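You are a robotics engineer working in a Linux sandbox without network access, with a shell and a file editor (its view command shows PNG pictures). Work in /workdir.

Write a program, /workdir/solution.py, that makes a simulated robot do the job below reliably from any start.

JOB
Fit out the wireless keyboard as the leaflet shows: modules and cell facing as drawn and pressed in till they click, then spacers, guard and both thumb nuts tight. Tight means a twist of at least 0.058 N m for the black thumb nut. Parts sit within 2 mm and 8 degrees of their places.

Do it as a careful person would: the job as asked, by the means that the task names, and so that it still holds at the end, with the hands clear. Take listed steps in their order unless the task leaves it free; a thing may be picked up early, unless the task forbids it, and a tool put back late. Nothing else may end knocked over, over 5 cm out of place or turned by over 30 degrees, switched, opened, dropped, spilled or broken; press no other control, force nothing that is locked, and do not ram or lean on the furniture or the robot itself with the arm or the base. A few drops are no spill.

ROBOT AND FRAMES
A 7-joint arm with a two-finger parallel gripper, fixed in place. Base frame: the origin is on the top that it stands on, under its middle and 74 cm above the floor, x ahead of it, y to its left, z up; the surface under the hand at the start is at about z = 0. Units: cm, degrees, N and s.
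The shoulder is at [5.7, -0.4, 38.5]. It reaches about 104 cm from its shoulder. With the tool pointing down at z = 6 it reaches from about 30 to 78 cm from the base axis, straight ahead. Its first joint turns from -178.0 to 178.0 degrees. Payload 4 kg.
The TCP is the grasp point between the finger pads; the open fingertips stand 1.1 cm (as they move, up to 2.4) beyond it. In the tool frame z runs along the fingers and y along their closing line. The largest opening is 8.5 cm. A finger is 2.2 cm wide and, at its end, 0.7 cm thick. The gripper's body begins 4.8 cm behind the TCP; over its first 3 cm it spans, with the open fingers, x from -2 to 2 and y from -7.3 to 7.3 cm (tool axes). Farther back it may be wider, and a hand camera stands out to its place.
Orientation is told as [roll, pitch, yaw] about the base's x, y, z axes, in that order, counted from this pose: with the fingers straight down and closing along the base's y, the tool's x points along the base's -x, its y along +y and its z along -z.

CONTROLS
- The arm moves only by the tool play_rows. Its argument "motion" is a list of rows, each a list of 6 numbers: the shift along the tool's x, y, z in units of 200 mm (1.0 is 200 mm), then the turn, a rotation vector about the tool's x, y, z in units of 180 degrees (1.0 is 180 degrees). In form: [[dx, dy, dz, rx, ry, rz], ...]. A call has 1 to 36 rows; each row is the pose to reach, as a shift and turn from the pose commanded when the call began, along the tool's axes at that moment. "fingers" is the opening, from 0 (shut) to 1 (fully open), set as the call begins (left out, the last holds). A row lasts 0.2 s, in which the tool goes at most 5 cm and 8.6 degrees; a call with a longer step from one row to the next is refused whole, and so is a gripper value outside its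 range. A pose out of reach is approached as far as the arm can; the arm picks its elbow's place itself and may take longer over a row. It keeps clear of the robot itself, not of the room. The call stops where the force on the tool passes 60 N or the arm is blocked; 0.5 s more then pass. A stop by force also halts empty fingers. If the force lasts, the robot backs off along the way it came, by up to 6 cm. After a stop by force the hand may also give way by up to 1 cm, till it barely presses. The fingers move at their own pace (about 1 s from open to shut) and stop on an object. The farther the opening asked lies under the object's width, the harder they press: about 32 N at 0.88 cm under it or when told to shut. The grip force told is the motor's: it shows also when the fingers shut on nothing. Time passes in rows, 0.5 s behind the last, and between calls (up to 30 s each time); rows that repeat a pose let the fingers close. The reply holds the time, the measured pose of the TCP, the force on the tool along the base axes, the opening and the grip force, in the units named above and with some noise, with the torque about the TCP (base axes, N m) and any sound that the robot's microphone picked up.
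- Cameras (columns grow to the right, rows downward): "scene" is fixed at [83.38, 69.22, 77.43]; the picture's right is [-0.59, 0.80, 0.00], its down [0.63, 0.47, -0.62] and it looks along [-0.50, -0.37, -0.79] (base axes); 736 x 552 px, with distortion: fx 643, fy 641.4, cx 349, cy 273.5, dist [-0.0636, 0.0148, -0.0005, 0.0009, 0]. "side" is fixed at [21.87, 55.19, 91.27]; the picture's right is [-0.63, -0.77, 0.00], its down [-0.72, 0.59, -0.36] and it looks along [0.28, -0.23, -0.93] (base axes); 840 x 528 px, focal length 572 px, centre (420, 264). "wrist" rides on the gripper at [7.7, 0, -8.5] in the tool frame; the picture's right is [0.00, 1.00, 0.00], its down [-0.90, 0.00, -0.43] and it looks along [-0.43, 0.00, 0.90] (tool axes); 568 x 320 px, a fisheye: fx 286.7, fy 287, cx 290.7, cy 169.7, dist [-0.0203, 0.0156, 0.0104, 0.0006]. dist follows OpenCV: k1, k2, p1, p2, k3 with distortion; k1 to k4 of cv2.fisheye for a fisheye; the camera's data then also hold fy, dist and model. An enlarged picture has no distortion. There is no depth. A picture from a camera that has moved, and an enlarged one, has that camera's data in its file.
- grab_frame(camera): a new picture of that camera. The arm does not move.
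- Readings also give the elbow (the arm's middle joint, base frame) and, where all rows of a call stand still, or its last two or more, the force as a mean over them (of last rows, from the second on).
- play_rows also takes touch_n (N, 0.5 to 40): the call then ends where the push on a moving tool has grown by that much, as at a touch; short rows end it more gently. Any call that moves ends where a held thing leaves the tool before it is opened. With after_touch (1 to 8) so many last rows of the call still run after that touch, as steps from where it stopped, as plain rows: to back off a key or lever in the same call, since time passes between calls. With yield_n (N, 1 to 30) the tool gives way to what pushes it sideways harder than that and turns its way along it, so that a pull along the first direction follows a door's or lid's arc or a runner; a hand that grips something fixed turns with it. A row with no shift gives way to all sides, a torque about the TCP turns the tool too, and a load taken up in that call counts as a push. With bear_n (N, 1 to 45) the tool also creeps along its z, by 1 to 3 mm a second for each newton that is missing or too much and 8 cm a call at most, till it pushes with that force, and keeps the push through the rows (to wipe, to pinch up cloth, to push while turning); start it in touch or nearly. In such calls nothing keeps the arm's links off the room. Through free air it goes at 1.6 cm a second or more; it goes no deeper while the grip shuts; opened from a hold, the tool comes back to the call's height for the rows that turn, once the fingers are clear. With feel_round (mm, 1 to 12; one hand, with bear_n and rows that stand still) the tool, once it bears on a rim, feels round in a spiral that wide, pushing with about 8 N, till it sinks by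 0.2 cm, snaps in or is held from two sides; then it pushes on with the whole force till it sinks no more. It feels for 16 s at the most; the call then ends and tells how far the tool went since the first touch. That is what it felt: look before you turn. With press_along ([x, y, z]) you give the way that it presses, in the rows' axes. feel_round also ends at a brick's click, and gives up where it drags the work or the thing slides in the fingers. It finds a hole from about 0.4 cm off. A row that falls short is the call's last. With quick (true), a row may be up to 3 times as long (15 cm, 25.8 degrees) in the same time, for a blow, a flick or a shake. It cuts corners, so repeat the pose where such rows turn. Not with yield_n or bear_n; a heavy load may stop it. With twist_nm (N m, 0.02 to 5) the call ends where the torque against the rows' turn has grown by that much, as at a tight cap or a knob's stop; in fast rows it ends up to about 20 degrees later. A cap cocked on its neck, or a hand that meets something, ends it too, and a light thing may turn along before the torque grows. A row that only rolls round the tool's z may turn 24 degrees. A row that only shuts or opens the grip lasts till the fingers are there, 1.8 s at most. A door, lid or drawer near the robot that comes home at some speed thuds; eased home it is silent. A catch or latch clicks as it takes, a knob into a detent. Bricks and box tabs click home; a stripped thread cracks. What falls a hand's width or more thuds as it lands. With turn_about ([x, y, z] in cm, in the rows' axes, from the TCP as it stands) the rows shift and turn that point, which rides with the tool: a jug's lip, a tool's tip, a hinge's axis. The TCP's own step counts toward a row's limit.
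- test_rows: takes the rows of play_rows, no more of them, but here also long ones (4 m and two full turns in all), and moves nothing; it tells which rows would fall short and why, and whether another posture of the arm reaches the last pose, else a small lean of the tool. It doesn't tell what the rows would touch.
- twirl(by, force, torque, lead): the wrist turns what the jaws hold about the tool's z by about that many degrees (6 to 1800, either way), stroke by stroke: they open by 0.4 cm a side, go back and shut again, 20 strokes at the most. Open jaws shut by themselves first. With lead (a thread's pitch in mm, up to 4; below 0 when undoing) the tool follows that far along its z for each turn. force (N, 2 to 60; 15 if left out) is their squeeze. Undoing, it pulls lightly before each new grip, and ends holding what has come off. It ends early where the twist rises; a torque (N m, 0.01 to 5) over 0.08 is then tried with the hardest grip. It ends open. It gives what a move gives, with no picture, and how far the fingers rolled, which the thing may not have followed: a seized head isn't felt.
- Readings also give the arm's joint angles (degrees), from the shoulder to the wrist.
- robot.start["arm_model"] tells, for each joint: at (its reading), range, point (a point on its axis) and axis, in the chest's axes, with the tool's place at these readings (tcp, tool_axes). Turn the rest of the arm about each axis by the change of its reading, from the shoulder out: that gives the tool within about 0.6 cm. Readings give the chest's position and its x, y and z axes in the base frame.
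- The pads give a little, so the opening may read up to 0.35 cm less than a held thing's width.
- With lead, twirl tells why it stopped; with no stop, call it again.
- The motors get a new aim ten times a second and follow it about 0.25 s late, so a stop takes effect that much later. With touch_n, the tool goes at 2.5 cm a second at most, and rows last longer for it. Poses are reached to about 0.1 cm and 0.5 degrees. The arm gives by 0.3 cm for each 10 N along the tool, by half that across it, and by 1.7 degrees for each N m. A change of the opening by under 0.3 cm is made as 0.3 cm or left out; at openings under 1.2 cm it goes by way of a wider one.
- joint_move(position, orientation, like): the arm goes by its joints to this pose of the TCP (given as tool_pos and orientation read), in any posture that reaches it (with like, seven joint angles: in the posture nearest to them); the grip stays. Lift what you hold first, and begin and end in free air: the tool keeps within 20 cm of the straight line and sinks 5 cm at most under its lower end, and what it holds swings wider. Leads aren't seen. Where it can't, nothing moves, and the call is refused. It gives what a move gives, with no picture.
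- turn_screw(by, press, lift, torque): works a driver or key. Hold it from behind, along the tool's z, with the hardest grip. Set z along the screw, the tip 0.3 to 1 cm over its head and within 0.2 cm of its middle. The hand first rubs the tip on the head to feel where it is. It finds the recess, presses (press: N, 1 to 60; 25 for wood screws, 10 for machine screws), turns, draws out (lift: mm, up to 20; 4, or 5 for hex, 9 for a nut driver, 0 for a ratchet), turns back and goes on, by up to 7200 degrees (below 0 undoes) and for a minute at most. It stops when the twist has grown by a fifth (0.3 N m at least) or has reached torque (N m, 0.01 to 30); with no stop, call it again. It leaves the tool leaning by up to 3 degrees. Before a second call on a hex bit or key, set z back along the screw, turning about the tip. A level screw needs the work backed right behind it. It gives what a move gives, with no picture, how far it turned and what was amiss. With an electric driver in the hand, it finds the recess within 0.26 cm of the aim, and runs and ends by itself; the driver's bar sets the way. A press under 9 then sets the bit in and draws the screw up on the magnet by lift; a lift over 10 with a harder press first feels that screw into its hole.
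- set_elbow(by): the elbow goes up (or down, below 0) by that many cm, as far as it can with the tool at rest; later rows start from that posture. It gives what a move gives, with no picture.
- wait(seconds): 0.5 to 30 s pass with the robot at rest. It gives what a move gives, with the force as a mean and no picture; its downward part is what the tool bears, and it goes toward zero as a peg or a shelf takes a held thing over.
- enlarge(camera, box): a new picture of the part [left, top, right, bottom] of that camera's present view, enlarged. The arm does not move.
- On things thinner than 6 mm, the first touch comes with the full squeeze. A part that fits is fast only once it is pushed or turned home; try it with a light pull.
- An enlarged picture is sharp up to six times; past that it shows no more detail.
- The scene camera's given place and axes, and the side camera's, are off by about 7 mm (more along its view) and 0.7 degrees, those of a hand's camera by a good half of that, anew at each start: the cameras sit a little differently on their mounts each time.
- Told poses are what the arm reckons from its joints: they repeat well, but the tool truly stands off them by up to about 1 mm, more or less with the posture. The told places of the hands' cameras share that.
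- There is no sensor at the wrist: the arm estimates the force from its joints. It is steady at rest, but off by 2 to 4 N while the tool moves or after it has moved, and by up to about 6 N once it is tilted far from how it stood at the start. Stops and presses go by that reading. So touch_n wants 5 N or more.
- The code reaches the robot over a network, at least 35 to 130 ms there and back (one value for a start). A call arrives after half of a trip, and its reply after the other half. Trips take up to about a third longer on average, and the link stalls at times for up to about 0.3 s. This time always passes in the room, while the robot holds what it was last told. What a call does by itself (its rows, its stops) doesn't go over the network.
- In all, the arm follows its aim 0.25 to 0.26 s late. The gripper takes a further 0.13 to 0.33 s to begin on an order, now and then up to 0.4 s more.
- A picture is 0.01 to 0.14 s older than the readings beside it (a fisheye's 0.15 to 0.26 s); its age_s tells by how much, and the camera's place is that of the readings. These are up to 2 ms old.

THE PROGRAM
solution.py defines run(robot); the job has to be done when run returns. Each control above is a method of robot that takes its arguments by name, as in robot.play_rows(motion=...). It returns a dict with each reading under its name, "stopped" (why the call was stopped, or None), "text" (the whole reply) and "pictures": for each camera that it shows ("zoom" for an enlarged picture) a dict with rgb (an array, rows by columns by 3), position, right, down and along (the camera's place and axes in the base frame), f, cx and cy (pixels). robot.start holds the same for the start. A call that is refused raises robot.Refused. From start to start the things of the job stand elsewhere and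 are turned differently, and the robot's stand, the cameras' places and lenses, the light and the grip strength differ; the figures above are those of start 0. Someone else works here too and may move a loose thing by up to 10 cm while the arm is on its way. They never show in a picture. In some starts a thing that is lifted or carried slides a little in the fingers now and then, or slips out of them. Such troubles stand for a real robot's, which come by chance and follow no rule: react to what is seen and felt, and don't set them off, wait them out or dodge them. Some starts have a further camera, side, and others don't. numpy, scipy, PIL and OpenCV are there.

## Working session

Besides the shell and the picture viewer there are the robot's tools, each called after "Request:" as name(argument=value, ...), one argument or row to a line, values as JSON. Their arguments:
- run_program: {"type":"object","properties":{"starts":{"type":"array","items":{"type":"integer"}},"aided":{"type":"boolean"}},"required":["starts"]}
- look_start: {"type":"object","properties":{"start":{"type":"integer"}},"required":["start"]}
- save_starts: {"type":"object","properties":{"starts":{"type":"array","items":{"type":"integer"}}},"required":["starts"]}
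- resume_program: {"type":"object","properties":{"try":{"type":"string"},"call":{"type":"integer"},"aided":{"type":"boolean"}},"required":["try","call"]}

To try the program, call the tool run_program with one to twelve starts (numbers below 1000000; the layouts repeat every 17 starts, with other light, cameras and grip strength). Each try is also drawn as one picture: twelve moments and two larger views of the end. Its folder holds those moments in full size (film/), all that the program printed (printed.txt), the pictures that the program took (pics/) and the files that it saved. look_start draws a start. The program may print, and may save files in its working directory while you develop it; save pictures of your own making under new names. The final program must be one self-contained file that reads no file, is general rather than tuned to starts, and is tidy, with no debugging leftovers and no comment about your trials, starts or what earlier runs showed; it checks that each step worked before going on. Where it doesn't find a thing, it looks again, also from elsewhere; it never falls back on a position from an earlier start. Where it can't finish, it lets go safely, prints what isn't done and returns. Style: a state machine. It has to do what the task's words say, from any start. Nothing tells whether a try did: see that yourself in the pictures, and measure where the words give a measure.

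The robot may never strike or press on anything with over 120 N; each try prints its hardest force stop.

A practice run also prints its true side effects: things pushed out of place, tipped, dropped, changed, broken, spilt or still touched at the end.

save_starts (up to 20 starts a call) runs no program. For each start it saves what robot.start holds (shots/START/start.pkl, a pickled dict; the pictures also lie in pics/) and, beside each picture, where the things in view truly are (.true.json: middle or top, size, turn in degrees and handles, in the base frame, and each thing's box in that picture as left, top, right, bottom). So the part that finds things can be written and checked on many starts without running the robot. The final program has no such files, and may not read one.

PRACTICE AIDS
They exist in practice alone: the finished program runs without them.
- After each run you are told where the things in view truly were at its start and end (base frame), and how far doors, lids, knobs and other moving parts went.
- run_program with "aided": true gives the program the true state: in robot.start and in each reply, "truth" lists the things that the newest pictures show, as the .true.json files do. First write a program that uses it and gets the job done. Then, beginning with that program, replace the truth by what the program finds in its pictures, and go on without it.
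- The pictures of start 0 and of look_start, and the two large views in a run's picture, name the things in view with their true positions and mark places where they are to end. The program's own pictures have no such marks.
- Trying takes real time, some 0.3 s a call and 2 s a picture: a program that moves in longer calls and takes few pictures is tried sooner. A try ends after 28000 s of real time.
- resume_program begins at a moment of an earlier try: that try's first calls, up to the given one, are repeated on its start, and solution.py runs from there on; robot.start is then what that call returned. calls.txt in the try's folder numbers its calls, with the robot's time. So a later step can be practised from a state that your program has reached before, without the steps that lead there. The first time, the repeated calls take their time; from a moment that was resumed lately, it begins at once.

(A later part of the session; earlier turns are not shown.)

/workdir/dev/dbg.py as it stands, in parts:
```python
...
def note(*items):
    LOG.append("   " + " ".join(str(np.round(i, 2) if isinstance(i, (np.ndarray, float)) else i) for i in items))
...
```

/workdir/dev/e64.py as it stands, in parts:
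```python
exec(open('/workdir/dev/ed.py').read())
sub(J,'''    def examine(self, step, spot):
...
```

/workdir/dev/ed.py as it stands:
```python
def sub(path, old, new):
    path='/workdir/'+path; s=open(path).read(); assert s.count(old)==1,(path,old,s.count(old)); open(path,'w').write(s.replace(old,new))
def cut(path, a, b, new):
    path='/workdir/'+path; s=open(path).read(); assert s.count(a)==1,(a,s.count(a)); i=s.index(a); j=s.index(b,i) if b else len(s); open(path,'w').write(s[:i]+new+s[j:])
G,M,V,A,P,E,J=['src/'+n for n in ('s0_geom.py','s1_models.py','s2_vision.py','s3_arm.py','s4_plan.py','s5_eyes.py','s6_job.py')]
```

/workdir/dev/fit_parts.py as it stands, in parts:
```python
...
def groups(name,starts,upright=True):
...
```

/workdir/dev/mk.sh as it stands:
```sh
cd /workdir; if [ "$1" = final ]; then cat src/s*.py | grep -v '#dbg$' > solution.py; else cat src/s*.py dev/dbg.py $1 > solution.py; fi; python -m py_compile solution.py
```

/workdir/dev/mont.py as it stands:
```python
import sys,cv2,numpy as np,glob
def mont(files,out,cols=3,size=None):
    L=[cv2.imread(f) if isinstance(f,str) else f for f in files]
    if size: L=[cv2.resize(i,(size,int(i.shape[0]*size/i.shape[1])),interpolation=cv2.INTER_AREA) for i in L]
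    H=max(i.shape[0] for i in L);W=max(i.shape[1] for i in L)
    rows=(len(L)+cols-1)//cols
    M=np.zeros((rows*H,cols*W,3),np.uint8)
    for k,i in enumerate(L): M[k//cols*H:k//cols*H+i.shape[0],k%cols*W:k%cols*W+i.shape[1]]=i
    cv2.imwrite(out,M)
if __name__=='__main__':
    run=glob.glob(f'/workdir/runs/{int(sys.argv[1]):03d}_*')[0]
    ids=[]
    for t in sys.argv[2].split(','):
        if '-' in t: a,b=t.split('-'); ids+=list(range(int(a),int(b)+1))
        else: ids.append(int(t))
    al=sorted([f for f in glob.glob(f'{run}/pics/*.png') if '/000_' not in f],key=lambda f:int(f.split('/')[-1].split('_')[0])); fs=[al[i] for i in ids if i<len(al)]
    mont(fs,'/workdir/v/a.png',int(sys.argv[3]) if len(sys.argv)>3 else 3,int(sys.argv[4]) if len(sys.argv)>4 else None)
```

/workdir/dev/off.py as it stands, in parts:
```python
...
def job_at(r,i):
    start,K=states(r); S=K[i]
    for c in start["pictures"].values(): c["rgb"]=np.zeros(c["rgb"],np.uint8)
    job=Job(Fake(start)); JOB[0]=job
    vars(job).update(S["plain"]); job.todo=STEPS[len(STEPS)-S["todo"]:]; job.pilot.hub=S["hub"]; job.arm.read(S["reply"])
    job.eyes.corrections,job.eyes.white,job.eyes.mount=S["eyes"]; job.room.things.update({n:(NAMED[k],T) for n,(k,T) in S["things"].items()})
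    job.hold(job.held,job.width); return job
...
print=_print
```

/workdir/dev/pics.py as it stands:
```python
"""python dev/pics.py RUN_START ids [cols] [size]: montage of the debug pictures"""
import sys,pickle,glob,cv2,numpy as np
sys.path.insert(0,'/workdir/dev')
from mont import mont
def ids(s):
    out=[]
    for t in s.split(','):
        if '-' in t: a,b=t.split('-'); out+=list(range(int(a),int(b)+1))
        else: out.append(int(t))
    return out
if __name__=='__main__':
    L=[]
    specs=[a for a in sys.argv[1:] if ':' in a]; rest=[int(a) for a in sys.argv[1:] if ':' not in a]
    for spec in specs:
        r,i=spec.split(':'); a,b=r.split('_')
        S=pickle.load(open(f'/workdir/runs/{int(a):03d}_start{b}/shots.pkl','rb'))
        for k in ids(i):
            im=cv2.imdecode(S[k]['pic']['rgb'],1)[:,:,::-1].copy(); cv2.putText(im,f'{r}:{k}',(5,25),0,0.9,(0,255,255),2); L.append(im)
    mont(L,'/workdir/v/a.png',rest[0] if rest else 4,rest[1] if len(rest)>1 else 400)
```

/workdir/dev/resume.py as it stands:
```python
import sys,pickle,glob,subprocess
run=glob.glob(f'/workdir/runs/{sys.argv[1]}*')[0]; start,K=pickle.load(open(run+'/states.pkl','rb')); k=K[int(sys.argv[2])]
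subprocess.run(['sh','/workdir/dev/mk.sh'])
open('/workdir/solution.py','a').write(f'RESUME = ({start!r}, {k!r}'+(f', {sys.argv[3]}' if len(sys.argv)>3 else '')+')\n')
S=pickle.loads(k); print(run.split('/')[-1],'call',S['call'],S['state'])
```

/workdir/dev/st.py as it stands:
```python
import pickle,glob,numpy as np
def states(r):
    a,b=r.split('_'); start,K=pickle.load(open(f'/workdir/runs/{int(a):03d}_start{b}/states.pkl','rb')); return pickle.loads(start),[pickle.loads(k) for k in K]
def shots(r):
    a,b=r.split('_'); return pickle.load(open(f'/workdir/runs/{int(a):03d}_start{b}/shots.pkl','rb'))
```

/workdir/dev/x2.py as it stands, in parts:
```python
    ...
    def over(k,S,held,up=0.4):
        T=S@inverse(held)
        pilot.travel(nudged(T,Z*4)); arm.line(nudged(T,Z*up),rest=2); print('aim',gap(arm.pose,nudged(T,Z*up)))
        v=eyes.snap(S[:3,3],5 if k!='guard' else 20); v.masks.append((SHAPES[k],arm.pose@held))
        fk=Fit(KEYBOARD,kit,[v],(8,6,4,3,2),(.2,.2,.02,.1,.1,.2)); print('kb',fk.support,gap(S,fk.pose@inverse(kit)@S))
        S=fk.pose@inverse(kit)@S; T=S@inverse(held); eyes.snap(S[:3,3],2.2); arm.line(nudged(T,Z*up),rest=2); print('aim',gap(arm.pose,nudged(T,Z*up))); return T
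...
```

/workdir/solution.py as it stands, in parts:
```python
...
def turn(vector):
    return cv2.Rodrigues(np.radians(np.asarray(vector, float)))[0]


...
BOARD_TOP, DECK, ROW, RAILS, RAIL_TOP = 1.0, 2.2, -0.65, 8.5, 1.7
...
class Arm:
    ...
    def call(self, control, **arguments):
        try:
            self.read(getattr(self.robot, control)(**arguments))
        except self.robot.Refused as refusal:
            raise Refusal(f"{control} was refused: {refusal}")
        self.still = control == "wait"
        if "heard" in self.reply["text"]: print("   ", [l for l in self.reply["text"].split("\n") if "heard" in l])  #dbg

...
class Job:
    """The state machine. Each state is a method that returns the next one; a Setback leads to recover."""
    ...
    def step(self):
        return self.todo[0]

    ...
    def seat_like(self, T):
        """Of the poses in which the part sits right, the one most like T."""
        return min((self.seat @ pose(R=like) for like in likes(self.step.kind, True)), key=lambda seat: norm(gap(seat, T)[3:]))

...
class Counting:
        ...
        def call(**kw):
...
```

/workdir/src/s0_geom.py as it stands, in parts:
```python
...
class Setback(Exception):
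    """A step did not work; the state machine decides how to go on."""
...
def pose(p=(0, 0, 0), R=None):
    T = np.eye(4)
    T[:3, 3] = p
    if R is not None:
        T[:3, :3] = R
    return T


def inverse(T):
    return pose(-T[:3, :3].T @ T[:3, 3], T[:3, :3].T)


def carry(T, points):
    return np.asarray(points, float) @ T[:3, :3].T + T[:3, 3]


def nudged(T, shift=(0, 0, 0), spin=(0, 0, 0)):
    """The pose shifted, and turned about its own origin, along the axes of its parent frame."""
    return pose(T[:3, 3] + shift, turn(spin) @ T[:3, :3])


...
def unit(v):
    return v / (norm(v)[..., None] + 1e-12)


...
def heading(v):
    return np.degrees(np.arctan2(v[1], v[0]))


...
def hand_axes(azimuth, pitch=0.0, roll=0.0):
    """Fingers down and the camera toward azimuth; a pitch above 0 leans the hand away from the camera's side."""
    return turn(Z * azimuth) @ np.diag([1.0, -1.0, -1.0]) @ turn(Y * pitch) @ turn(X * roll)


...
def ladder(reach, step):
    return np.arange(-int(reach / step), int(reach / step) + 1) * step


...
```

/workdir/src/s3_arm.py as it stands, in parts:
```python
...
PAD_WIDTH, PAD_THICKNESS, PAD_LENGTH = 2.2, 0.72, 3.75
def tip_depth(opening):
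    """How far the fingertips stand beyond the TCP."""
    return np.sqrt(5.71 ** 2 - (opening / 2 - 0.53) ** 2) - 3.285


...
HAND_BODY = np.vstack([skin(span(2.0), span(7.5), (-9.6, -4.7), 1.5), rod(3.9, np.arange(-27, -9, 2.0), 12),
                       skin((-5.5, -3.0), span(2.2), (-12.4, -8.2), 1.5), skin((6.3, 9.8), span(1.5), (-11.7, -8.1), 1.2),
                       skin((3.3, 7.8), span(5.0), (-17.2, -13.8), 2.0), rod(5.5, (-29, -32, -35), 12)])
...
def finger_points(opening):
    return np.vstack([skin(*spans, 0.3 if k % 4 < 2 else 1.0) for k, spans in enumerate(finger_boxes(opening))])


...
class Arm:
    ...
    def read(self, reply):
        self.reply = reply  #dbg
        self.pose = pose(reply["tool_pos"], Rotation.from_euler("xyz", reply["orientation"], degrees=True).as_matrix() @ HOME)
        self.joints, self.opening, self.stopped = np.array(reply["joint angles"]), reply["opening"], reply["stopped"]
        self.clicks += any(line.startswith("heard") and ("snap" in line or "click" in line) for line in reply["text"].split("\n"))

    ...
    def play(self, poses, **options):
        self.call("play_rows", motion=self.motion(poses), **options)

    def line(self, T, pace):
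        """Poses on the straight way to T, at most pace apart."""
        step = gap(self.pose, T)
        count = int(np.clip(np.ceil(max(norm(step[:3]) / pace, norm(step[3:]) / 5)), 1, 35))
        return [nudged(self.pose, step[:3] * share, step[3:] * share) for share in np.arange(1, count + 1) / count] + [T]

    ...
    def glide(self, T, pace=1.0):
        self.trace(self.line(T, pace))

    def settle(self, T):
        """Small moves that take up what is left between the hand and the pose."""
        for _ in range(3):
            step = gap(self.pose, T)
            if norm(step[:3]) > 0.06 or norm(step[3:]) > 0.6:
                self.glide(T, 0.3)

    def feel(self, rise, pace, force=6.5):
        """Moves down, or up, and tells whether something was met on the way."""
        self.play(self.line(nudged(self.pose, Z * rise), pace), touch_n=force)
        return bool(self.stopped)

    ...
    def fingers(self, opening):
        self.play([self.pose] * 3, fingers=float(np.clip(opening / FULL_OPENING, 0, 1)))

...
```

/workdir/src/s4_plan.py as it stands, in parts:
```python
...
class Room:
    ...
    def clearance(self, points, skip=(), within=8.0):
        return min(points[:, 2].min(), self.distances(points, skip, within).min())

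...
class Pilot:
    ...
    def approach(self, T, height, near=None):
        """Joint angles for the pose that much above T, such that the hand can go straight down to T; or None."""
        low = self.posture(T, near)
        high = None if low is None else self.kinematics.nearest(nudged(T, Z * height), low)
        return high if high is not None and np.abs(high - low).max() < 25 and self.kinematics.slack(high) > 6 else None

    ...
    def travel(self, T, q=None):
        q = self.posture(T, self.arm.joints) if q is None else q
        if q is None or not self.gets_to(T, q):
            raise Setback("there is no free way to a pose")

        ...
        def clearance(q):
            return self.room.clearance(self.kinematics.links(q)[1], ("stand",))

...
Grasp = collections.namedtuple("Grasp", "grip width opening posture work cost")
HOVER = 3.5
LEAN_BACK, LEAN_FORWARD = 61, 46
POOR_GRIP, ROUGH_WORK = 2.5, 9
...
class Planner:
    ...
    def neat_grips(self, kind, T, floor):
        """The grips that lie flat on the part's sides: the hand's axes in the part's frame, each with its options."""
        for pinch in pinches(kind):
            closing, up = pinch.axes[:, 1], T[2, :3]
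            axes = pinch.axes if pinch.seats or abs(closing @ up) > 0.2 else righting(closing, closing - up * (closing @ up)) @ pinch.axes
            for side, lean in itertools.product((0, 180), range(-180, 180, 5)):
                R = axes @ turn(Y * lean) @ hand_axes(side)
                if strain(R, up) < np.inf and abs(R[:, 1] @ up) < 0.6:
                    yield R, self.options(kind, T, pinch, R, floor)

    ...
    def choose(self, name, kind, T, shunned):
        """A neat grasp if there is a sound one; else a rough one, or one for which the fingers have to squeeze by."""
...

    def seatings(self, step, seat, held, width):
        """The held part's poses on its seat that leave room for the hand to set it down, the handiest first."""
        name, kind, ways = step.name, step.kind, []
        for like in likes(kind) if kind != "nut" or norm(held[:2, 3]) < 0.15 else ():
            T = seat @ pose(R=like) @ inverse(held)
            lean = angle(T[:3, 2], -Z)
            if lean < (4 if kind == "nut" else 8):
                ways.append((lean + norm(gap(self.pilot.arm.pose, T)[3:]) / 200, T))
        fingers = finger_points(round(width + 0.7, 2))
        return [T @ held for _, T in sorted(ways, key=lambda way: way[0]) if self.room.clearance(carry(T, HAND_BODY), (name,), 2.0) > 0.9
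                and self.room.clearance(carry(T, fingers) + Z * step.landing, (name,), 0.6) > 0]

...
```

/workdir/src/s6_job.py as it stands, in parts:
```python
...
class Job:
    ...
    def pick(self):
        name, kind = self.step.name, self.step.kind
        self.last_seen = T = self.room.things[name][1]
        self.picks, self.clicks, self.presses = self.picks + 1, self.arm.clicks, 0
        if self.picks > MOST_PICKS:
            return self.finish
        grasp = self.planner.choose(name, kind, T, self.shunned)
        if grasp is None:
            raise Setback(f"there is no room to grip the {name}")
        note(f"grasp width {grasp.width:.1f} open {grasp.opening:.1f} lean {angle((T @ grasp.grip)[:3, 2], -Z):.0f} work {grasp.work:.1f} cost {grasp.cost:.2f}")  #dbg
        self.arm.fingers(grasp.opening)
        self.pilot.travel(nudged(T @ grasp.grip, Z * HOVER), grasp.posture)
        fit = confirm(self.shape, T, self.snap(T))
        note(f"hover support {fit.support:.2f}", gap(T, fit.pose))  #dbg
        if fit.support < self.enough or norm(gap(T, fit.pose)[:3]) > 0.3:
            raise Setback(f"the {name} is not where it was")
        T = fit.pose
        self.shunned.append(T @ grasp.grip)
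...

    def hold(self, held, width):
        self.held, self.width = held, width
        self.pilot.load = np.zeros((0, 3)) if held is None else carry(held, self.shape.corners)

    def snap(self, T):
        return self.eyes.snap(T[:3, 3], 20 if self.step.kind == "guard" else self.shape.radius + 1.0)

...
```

View /workdir/v/a.png

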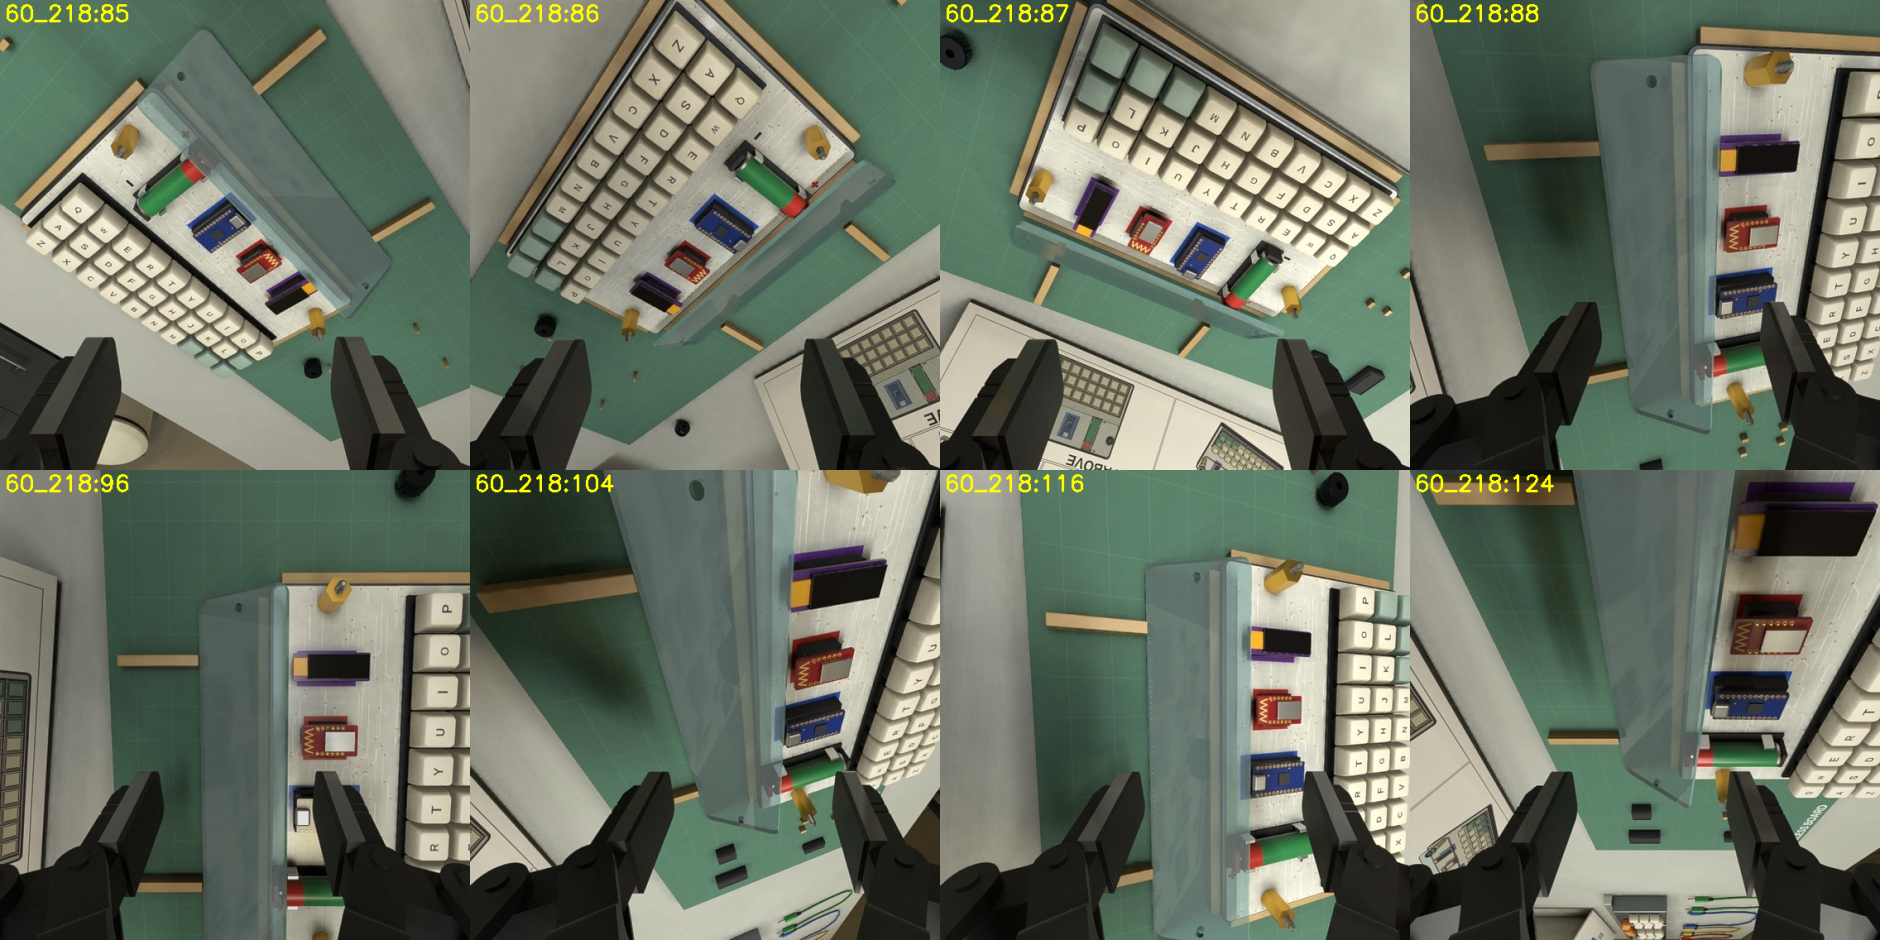

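```bash
cd /workdir && python - <<'EOF'
exec(open('/workdir/dev/ed.py').read())
sub(P,"""            for side, lean in itertools.product((0, 180), range(-180, 180, 5)):
""","""            for side, lean in itertools.product((0, 180), range(-90, 90, 5) if kind == "guard" else range(-180, 180, 5)):
""")
EOF
cat > dev/t_g.py <<'EOF'
exec(open('/workdir/dev/off.py').read())
import time
for i in (60,66,84):
    job=job_at('60_218',i); T=job.room.things['guard'][1]; t=time.time()
    g=job.planner.choose('guard','guard',T,[])
    K=inverse(job.kit)
    print(i,round(time.time()-t,1),(K@T).round(2)[:3].tolist())
    if g: print('  ',g.width,g.opening,g.work,round(g.cost,2),(K@T@g.grip).round(2)[:3].tolist())
EOF
python dev/t_g.py; ls dev; grep -l "guard.*left the tool" runs/*/log.txt | head; for f in runs/*/log.txt; do grep -B12 "left the tool" $f | grep "== \[" | tail -1 | awk -v f=$f '{print $5,$6,$7}' ; done | grep -c . ; python - <<'EOF'
import glob,re,collections
C=collections.Counter(); n=0
for f in glob.glob('/workdir/runs/0[3-6]*/log.txt'):
    s=open(f).read()
    if 'find_kit' not in s or 'end_step right thumb nut' not in s and 'Not done' not in s: continue
    n+=1; cur=None
    for l in s.split('\n'):
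        m=re.match(r'\s+== \[\d+\] call \d+ (\w+) (.*) t=',l)
        if m: cur=m.groups()
        if 'left the tool' in l or 'has left the fingers' in l: C[(cur[1].split()[-1],cur[0])]+=1
print(n,sorted(C.items()))
EOF
```

```text
60 11.9 [[1.0, -0.0, 0.0, -0.38], [-0.0, -0.86, -0.51, 3.85], [0.0, 0.51, -0.86, 2.52]]
66 10.7 [[1.0, -0.0, -0.0, -0.39], [-0.0, -0.84, -0.55, 3.9], [-0.0, 0.55, -0.84, 2.64]]
84 10.1 [[1.0, 0.0, -0.0, -0.48], [-0.0, 0.84, 0.54, 3.91], [0.0, -0.54, 0.84, 2.65]]
ba.py
ba3.pkl
base.py
boards.pkl
cal
collect.py
cols.pkl
common.py
dbg.py
drop.py
ds.py
e1.py
e60.py
e61.py
e62.py
e63.py
e64.py
ed.py
fit2.py
fit_kb.py
fit_parts.py
heldset.py
lint.py
margins.py
mk.sh
mont.py
off.py
ortho.py
pics.py
resume.py
slips.py
st.py
sumup.py
t1.py
t10.py
t11.py
t12.py
t13.py
t14.py
t15.py
t16.py
t17.py
t2.py
t20.py
t21.py
t22.py
t23.py
t24.py
t3.py
t30.py
t31.py
t32.py
t33.py
t34.py
t35.py
t36.py
t37.py
t38.py
t39.py
t4.py
t40.py
t41.py
t42.py
t43.py
t44.py
t45.py
t46.py
t47.py
t48.py
t49.py
t5.py
t50.py
t51.py
t52.py
t6.py
t60.py
t61.py
t62.py
t63.py
t64.py
t7.py
t8.py
t9.py
t_board.py
t_follow.py
t_g.py
t_grip.py
t_kin.py
t_stand.py
vis0.py
x1.py
x2.py
x3.py
x_guard.py
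x_guard_flat.py
x_press.py
x_push.py
x_wrist.py
36
129 [(('cell', 'bring'), 4), (('guard', 'bring'), 1), (('guard', 'line_up'), 1), (('guard', 'locate'), 1), (('guard', 'pick'), 2), (('module', 'bring'), 13), (('module', 'lay_down'), 9), (('module', 'locate'), 1), (('module', 'pick'), 1), (('nut', 'bring'), 4), (('nut', 'lay_down'), 2), (('nut', 'pick'), 1), (('spacer', 'bring'), 2), (('spacer', 'lay_down'), 4), (('spacer', 'pick'), 3)]
```

```bash
cd /workdir && cat dev/drop.py dev/x_guard.py dev/x_guard_flat.py; sed -n 1,12p dev/x_push.py
```

```text
"""quasi-static drops onto the modelled room, to test grip planning"""
exec(open('/workdir/dev/off.py').read())
import time
def surface(kind):
    S=SHAPES[kind]
    if kind=='guard': return skin(span(10.1),span(2.68),span(0.15),0.3)
    return S.dots[::max(1,len(S.dots)//500)]
def settle(room,kind,T,friction=0.5,rounds=60):
    S=SHAPES[kind]; pts=surface(kind); com=np.zeros(3)
    def dist(T,sel=slice(None)):
        p=carry(T,pts[sel]); return np.minimum(p[:,2],room.distances(p,('stand','leaflet','surroundings'),1.0))
    while (d:=dist(T).min())>0.03: T=nudged(T,-Z*max(0.02,d*0.9))
    e=np.ptp(S.corners,axis=0); L=np.sqrt(((e**2).sum()-e**2)/12)*1.5
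    for k in range(rounds):
        near=np.argsort(dist(T))[:150]
        def res(x):
            U=nudged(T,x[:3],T[:3,:3]@np.degrees(x[3:]/L)); d=dist(U,near)
            return np.r_[12*np.minimum(d,0),x[:2]*(0.5+2*friction),x[2]+0.12,x[3:]*0.5,(T[:3,:3]@(x[3:]/L))[2]*L.max()*3*friction]
        x=least_squares(res,np.zeros(6),diff_step=None,jac=lambda x:np.array([(res(x+2e-3*e)-res(x-2e-3*e))/4e-3 for e in np.eye(6)]).T,max_nfev=6).x
        T=nudged(T,x[:3],T[:3,:3]@np.degrees(x[3:]/L))
        if norm(x)<0.003: break
    return T
def show(job,name,kind,T):
    t=time.time(); job.room.things[name]=SHAPES[kind],T; g=job.planner.choose(name,kind,T,[]); del job.room.things[name]
    L=inverse(job.kit)@T; s=f'{kind} at {L[:3,3].round(1)} tilt {angle(L[:3,2],Z):.0f} yaw {heading(L[:3,0]):.0f}: '
    if not g: print(s+f'NONE t {time.time()-t:.1f}',flush=True); return
    H=T@g.grip; print(s+f'w {g.width:.2f} work {g.work:.1f} cost {g.cost-g.work:.2f} lean {angle(H[:3,2],-Z):.0f} roll {H[2,1]:.2f} grip {g.grip[:3,3].round(1)} t {time.time()-t:.1f}',flush=True)
    return g

def _experiment(self):
    arm=self.arm; T=self.room.things["guard"][1]
    grasp=self.planner.choose("guard","guard",T,[])
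    arm.fingers(6.5); self.pilot.travel(nudged(T@grasp.grip,Z*HOVER),grasp.posture)
    R0=(T@grasp.grip)[:3,:3]
    try:
      for roll,bite,under in [(0,0.2,0.3),(0,0.15,0.3),(0,0.1,0.3),(0,0.05,0.3),(0,0.15,0.15),(0,0.1,0.15),(0,0.15,0.6),(0,0.1,0.6),(10,0.3,0.3),(10,0.15,0.3),(20,0.3,0.3),(20,0.15,0.3),(-10,0.1,0.3),(30,0.3,0.3)]:
        T=Fit(SHAPES["guard"],T,[self.snap(T)],(20,14,10,6,4,3,2),(0.5,0.5,0.02,0.1,0.1,2)).pose
        R=R0@turn(X*roll); s,c=abs(np.sin(np.radians(roll))),np.cos(np.radians(roll)); width=5.4*c+0.3*s
        H=pose(T[:3,3]+R@np.array([1.4,0,2.7*s-0.15*c+bite-tip_depth(width)]),R)
        arm.glide(nudged(H,Z*HOVER),0.7); arm.fingers(width+0.8+2*s); arm.settle(nudged(H,Z*HOVER)); hit=arm.feel(0.15-HOVER,0.25); arm.glide(H,0.2); arm.settle(H)
        arm.fingers(width-under); a=arm.opening; f=arm.reply["force"]; g=arm.reply['grasp_force']
        arm.play(arm.line(nudged(arm.pose,Z*0.8),0.3)); st=arm.stopped; arm.call("wait",seconds=6); b=arm.opening; g2=arm.reply['grasp_force']; self.snap(T); arm.play(arm.line(H,0.3))
        print(f"roll {roll} bite {bite} under {under} width {width:.2f}: hit {hit} shut {a} force {f} grip {g} later {b} {g2} {st}")
        arm.fingers(7.5); arm.rest(); arm.play(arm.line(nudged(arm.pose,Z*HOVER),0.7)); arm.glide(nudged(T@grasp.grip,Z*HOVER))
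    except Setback as e: print("setback",e)
Job.pick=_experiment

def _experiment(self):
    arm=self.arm; G=SHAPES["guard"]; kit=self.kit; T=self.room.things["guard"][1]
    self.room.things["surroundings"]=SURROUNDINGS,kit
    grasp=self.planner.choose("guard","guard",T,[])
    arm.fingers(6.5); self.pilot.travel(nudged(T@grasp.grip,Z*HOVER),grasp.posture)
    self.reach_down(T@grasp.grip,grasp); arm.fingers(0); held=inverse(arm.pose)@T; R0=arm.pose[:3,:3].copy()
    del self.room.things["guard"]
    def put(at,z):
        arm.glide(pose([*arm.pose[:2,3],10],R0),1.0)
        goal=pose(carry(kit,[*at,z]),T[:3,:3])@inverse(held)
        arm.glide(pose([*goal[:2,3],10],R0),2); arm.glide(nudged(goal,Z*2),1); arm.feel(-2,0.1); arm.fingers(6.5); arm.rest(); arm.glide(nudged(arm.pose,Z*HOVER),0.7)
    def pinch(S,method,roll=0):
        R=R0@turn(X*roll); width=5.4
        H=pose(np.r_[(S[:3,3]+R0[:,0]*1.4)[:2],0]-R[:,2]*tip_depth(width),R)
        arm.glide(nudged(H,Z*HOVER),0.7); arm.fingers(6.3); arm.settle(nudged(H,Z*HOVER)); arm.feel(-HOVER+0.6+abs(roll)*0.07,0.25)
        z0=arm.pose[2,3]; hit=arm.feel(-1.5,0.08); z1=arm.pose[2,3]; f1=arm.reply["force"]
        if method=="raise": arm.glide(nudged(arm.pose,Z*(tip_depth(5.4)-tip_depth(6.3)+0.03)),0.2); arm.fingers(0)
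        elif method=="stay": arm.fingers(0)
        elif method=="half": arm.glide(nudged(arm.pose,Z*0.1),0.2); arm.fingers(0)
        else: arm.play([arm.pose]*4,fingers=0.0,bear_n=method)
        a=arm.opening; f=arm.reply["force"]; z2=arm.pose[2,3]; low=arm.pose; b=None
        if a>4:
            arm.play(arm.line(nudged(arm.pose,Z*1.2),0.3)); arm.call("wait",seconds=6); b=arm.opening; self.snap(S); arm.play(arm.line(nudged(low,Z*0.25),0.3))
        print(f"{method} roll {roll}: hit {hit} tip {z1-tip_depth(6.3):.2f} F {f1} shut {a} at tip {z2-tip_depth(5.4):.2f} force {f} grip {arm.reply['grasp_force']} later {b}")
        return a>4 and b>4
    def reopen():
        arm.fingers(6.5); arm.rest(); arm.glide(nudged(arm.pose,Z*HOVER),0.7)
    try:
        at=(-22,-13.0); put(at,1.2)
        for method,roll in (("stay",0),("stay",0),("stay",0),("stay",0),("stay",0),("stay",0)):
            spot=carry(kit,[*at,0.8]); here=arm.pose; q=arm.joints
            fit=recognise("guard",self.eyes.look(spot,14,29,3),spot,0); S=fit.pose; print(f"tilt {angle(S[:3,2]*np.sign(S[2,2]),Z):.1f} credit {fit.credit:.1f} {carry(inverse(kit),S[:3,3])}")
            self.pilot.travel(here,q)
            if not pinch(S,method,roll): break
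            arm.glide(nudged(arm.pose,kit[:3,1]*0.3+Z*0.15),0.2)
            at=(at[0],at[1]+0.3); reopen()
    except Setback as e: print("setback",e)
Job.pick=_experiment

def truth_of(job, key):
    job.snap(job.placed)
    for t in SHOTS[-1]["truth"] or []:
        if key in str(t.get("name")): note({k: v for k, v in t.items() if k not in ("box", "boxes", "name")})
def push_in(self):
    K = self.kit[:3, :3]
    want, aim = K @ [0.03, -0.1, 0], np.zeros(3)
    for k in range(8):
        self.arm.glide(nudged(self.over_seat(self.placed, 0.15), want + aim), 0.3)
        self.arm.feel(-0.7, 0.06)
        e = gap(self.placed, self.arm.pose @ self.held)
```

```bash
cd /workdir && python - <<'EOF'
exec(open('/workdir/dev/ed.py').read())
sub(P,'''    def seatings(self, step''','''    def shoving(self, T):
        """The hand's pose behind the upper edge of the guard that leans at T, its posture above that, and the way downhill."""
        uphill = T[:3, 1] * np.sign(T[2, 1])
        away, hand = -unit(uphill * [1, 1, 0]), np.vstack([HAND_BODY, finger_points(0.0)])
        for bite, along, side in itertools.product((0.9, 0.6, 0.35), sorted(ladder(5, 0.25), key=abs), (0, 180)):
            tips = T[:3, 3] + 2.7 * uphill + along * T[:3, 0] - away * (PAD_WIDTH / 2 + 0.5) - Z * bite
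            start = pose(tips + Z * tip_depth(0), hand_axes(heading(away) + side))
            if all(self.room.clearance(carry(start, hand) + away * run, ("guard",), 1.0) > 0.15 for run in range(SHOVE + 1)):
                q = self.pilot.approach(start, HOVER, self.pilot.arm.joints)
                if q is not None:
                    return start, q, away
        raise Setback("there is no room to push the guard")

    def seatings(self, step''')
sub(P,"HOVER = 3.5\n","HOVER, SHOVE = 3.5, 7\n")
sub(J,'''        if grasp is None:
            raise Setback(f"there is no room to grip the {name}")
''','''        if kind == "guard" and abs(T[2, 1]) > 0.15 and (grasp is None or self.picks % 3 == 0):
            return self.shove
        if grasp is None:
            raise Setback(f"there is no room to grip the {name}")
''')
sub(J,'''    def hold(self, held, width):''','''    def shove(self):
        """Pushes the leaning guard downhill by its upper edge, so that it slides off what it leans on or tips over."""
        start, q, away = self.planner.shoving(self.last_seen)
        note("shove from", carry(inverse(self.kit), start[:3, 3]), away @ self.kit[:3, :3])  #dbg
        self.arm.fingers(0)
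        self.pilot.travel(nudged(start, Z * HOVER), q)
        self.arm.settle(nudged(start, Z * HOVER))
        if self.arm.feel(-HOVER, 0.25) and self.arm.pose[2, 3] > start[2, 3] + 0.3:
            raise Setback("the fingers met something on the way down")
        self.arm.play(self.arm.line(nudged(start, away * SHOVE), 0.2), touch_n=10)
        note("shoved", (self.arm.pose[:3, 3] - start[:3, 3]) @ self.kit[:3, :3], self.arm.reply["force"], self.arm.stopped)  #dbg
        self.snap(self.last_seen)  #dbg
        self.arm.glide(nudged(self.arm.pose, Z * HOVER), 0.7)
        self.arm.fingers(6)
        return self.locate

    def hold(self, held, width):''')
EOF
python dev/resume.py 060_start218 60 1
```

```text
060_start218 call 408 pick
```

Request:
resume_program(
  try="060_start218",
  call=408,
)

```text
start 218: the program ran to its end; ended at 838 s after 48 calls; force stops 0; side effects: none; picture: runs/061_start218/film.png
truly, at the start (base frame, cm): clear guard plate middle [45.0, 24.7, 1.9], turned 180.0 degrees; brass spacer middle [25.4, 43.3, 2.0], turned -25.0 degrees; brass spacer middle [24.1, 25.0, 2.0], turned -142.0 degrees; blue controller module middle [58.7, 24.9, 1.6], turned -118.0 degrees; red radio module middle [67.8, 44.2, 1.6], turned -46.0 degrees; purple display module middle [65.5, 27.1, 1.6], turned 32.0 degrees; green cell middle [59.2, 40.8, 1.7], turned 109.0 degrees; black thumb nut middle [22.4, 19.0, 0.8], turned -77.0 degrees; black thumb nut middle [29.3, 38.2, 1.7], turned 167.0 degrees; wireless keyboard middle [45.0, 37.4, 3.0], turned 180.0 degrees; green kit board middle [45.0, 33.2, 1.0], turned 180.0 degrees
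truly, at the end (base frame, cm): clear guard plate middle [45.0, 33.8, 4.4], turned -180.0 degrees; brass spacer middle [35.6, 33.8, 3.2], turned 0.0 degrees; brass spacer middle [54.4, 33.8, 3.2], turned -180.0 degrees; blue controller module middle [46.6, 33.7, 3.0], turned 180.0 degrees; red radio module middle [42.7, 33.7, 2.9], turned 180.0 degrees; purple display module middle [39.0, 33.8, 2.9], turned 180.0 degrees; green cell middle [50.8, 33.7, 3.1], turned 180.0 degrees; black thumb nut middle [22.4, 19.0, 0.8], turned -77.0 degrees; black thumb nut middle [29.3, 38.2, 1.7], turned 167.0 degrees; wireless keyboard middle [45.0, 37.3, 3.0], turned -180.0 degrees; green kit board middle [45.0, 33.2, 1.0], turned 180.0 degrees; leaflet middle [53.5, 6.8, 13.3], turned 173.0 degrees
The keyboard is fitted out.
```

```bash
cd /workdir && cut -c1-220 runs/061_start218/log.txt; sed -n 1,14p runs/061_start218/trace.txt | cut -c1-250; python dev/pics.py 61_218:0-3 4 450
```

```text
   == [0] call 408 pick guard t=725
   == [1] call 408 shove guard t=725
   shove from [-3.64 -0.07  5.4 ] [ 0.  1. -0.]
   shoved [-0.02  6.96  0.02] [0.8, 1.4, 0.4] None (pic 0)
   == [2] call 416 locate guard t=770 (pic 1) (pic 2) (pic 3)
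   examine guard: credit 32.49 support 0.88 tilt 180 yaw 0 [45.4  25.27  1.87] 2
   == [3] call 425 pick guard t=783
   grasp width 5.4 open 6.5 lean 0 work 0.0 cost 0.13 (pic 4)
   hover support 0.83 [ 0.03  0.03  0.   -0.02  0.   -0.05]
   shut 5.4 28.3 (pic 5)
   held support 0.78 [ 0.   -0.   -0.02  0.01 -0.01 -0.01]
   == [4] call 438 bring guard t=813
   test 7 every row is in reach
   == [5] call 440 line_up guard t=815 (pic 6)
   held support 0.70 [ 0.07  0.   -0.01 -0.   -0.08 -0.01] (pic 7)
   held support 0.71 [-0.07  0.02 -0.01 -0.01 -0.54  0.03] (pic 8)
   keyboard support 0.51 [ 0.03 -0.03  0.  ] [ 0.02 -0.04  0.    0.    0.02  0.  ]
   == [6] call 449 set_down guard t=824
   touch True landing 0 [ 0.05 -0.05  0.   -0.04  0.36  0.02]
   == [7] call 453 check guard t=832 (pic 9)
   stands support 0.91 [ 0.02 -0.01  0.01 -0.25  0.03  0.06]
   == [8] call 455 end_step guard t=833
   == [9] call 455 begin_step  t=833
   == [10] call 455 finish  t=833
!! The keyboard is fitted out.
== [0] pick
== [1] shove
409 t=743.0 play_rows 3 [0. 0. 0. 0. 0. 0.] {'fingers': 0.0} -> [41.07, 40.4, 20.08] [0.1, -14.9, -60.1] F[0.6, 0.4, 1.1] M[-0.06, 0.22, -0.13] o=0.0  
410 t=753.0 joint_move 0  {} -> [48.64, 33.23, 8.96] [0.1, -0.2, 89.8] F[-1.1, 1.1, 2.2] M[-0.28, 0.04, -0.14] o=0.0  
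411 t=756.6 play_rows 15 [ 0.01 -0.01  3.5   0.    0.    0.  ] {'touch_n': 6.5} -> [48.68, 33.2, 5.4] [0.2, -0.1, 89.8] F[1.7, 0.3, 1.3] M[-0.24, 0.24, 0.06] o=0.0  
412 t=764.4 play_rows 36 [ 6.97  0.02 -0.03  0.2   0.1  -0.19] {'touch_n': 10} -> [48.67, 26.27, 5.43] [-0.1, 0.1, 90.1] F[0.8, 1.4, 0.4] M[-0.37, 0.18, -0.22] o=0.0  
413 t=765.5 wait 0  {'seconds': 0.5} -> [48.66, 26.28, 5.41] [-0.1, 0.1, 90.1] F[1.0, 1.4, 0.4] M[-0.37, 0.2, -0.22] o=0.0  
415 t=767.4 play_rows 6 [ 0.01 -0.01 -3.5   0.    0.    0.  ] {} -> [48.63, 26.25, 8.99] [-0.1, 0.1, 90.1] F[1.4, 0.9, 0.3] M[-0.41, 0.22, -0.31] o=0.0  
416 t=770.0 play_rows 3 [0. 0. 0. 0. 0. 0.] {'fingers': 0.71} -> [48.63, 26.25, 8.96] [-0.1, 0.1, 90.1] F[1.3, 0.9, 0.3] M[-0.42, 0.22, -0.3] o=6.05  
== [2] locate
417 t=772.2 joint_move 0  {} -> [44.11, 21.79, 18.88] [-0.3, -15.1, 80.2] F[0.2, 1.2, 0.8] M[-0.4, 0.19, -0.24] o=6.05  
418 t=773.3 wait 0  {'seconds': 0.5} -> [44.11, 21.78, 18.86] [-0.2, -15.0, 80.2] F[0.4, 1.1, 0.6] M[-0.36, 0.18, -0.23] o=6.05  
420 t=777.2 joint_move 0  {} -> [52.56, 26.76, 18.89] [-0.1, -15.1, 160.0] F[-0.5, -0.7, -0.7] M[0.12, -0.09, -0.1] o=6.05  
421 t=778.3 wait 0  {'seconds': 0.5} -> [52.57, 26.72, 18.89] [-0.1, -15.1, 160.0] F[-0.5, -0.7, -0.8] M[0.12, -0.1, -0.09] o=6.05  
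```

View /workdir/v/a.png

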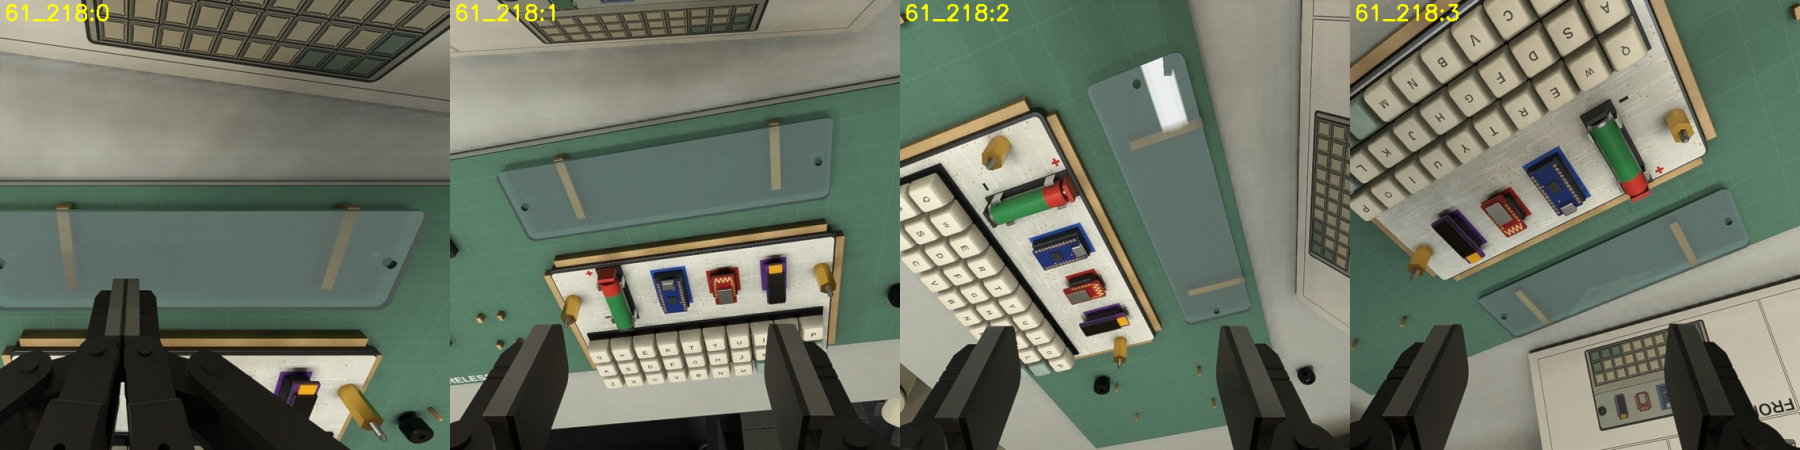

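```bash
cd /workdir && cat > dev/x_gdrop.py <<'EOF'

_bring, _end, _finish = Job.bring, Job.end_step, Job.finish
ARMED=[True]
def bring(self):
    if not ARMED[0]: return _bring(self)
    ARMED[0]=False; x,y,yaw,pitch=DROPS.pop(0); print(f"DROP {x} {y} {yaw} {pitch}")
    S=self.arm.pose@self.held
    self.arm.glide(nudged(self.arm.pose,Z*(8.8-S[2,3])),1.0); S=self.arm.pose@self.held
    R=self.seat_like(S)[:3,:3]
    goal=pose(carry(self.kit,[x,y,8.8]),turn(Z*yaw)@turn(self.kit[:3,1]*pitch)@R)
    self.arm.glide(goal@inverse(self.held),2.0)
    self.last_seen=self.kit@pose([0,ROW,8.8]); self.arm.fingers(6.2); self.hold(None,0); self.arm.call("wait",seconds=1)
    raise Setback("test drop")
def end_step(self):
    if not DROPS: return _end(self)
    ARMED[0]=True; self.room.things[self.step.name]=self.shape,self.placed; print("SEATED")
    return self.begin_step
Job.bring, Job.end_step = bring, end_step
EOF
cat > dev/gdrop.sh <<'EOF'
# usage: gdrop.sh RUN "DROPS"
cd /workdir; i=$(grep -m1 "bring guard" runs/$1/log.txt | sed 's/.*\[\([0-9]*\)\].*/\1/'); python dev/resume.py $1 $i 1; echo "DROPS=$2" >> solution.py; cat dev/x_gdrop.py >> solution.py
EOF
sh dev/gdrop.sh 060_start210 "[(0,6.5,0,0),(1,5,4,3),(-1,3.5,-5,0),(0.5,2,0,-5),(0,0.9,3,0),(0.4,-0.3,0,0),(0.5,-0.7,0,6)]"
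```

```text
060_start210 call 334 bring
```

Request:
resume_program(
  try="060_start210",
  call=334,
)

```text
start 210: the program ran to its end; ended at 1694 s after 575 calls; force stops 0; side effects: none; picture: runs/062_start210/film.png
truly, at the start (base frame, cm): clear guard plate middle [29.7, 40.0, 1.9], turned 90.0 degrees; brass spacer middle [37.4, 58.0, 2.0], turned -144.0 degrees; brass spacer middle [26.0, 64.3, 1.0], turned -140.0 degrees; blue controller module middle [47.6, 18.2, 1.6], turned 38.0 degrees; red radio module middle [34.7, 25.1, 1.6], turned 151.0 degrees; purple display module middle [26.9, 22.1, 1.6], turned 53.0 degrees; green cell middle [42.2, 22.5, 1.7], turned 90.0 degrees; black thumb nut middle [34.2, 53.1, 1.7], turned -143.0 degrees; black thumb nut middle [30.2, 59.7, 1.7], turned 63.0 degrees; leaflet middle [11.5, 42.4, 13.3], turned 86.0 degrees
truly, at the end (base frame, cm): clear guard plate middle [38.8, 40.0, 4.4], turned 90.0 degrees; brass spacer middle [38.8, 30.5, 3.2], turned -150.0 degrees; brass spacer middle [38.8, 49.3, 3.2], turned 178.0 degrees; blue controller module middle [38.8, 38.4, 3.0], turned 90.0 degrees; red radio module middle [38.8, 42.3, 2.9], turned 90.0 degrees; purple display module middle [38.8, 46.0, 3.0], turned 90.0 degrees; green cell middle [38.8, 34.2, 3.1], turned 90.0 degrees; black thumb nut middle [34.2, 53.1, 1.7], turned -143.0 degrees; black thumb nut middle [30.2, 59.7, 1.7], turned 63.0 degrees; wireless keyboard middle [42.4, 40.0, 3.0], turned 90.0 degrees; green kit board middle [38.2, 40.0, 1.0], turned 90.0 degrees; leaflet middle [11.5, 42.4, 13.3], turned 86.0 degrees
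DROP 0 6.5 0 0
bring: test drop
SEATED
DROP 1 5 4 3
bring: test drop
SEATED
DROP -1 3.5 -5 0
bring: test drop
SEATED
DROP 0.5 2 0 -5
bring: test drop
SEATED
DROP 0 0.9 3 0
bring: test drop
SEATED
DROP 0.4 -0.3 0 0
bring: test drop
SEATED
DROP 0.5 -0.7 0 6
bring: test drop
pick: the fingers did not close on the guard as planned
pick: the fingers did not close on the guard as planned
set_down: the hand did not arrive
The keyboard is fitted out.
```

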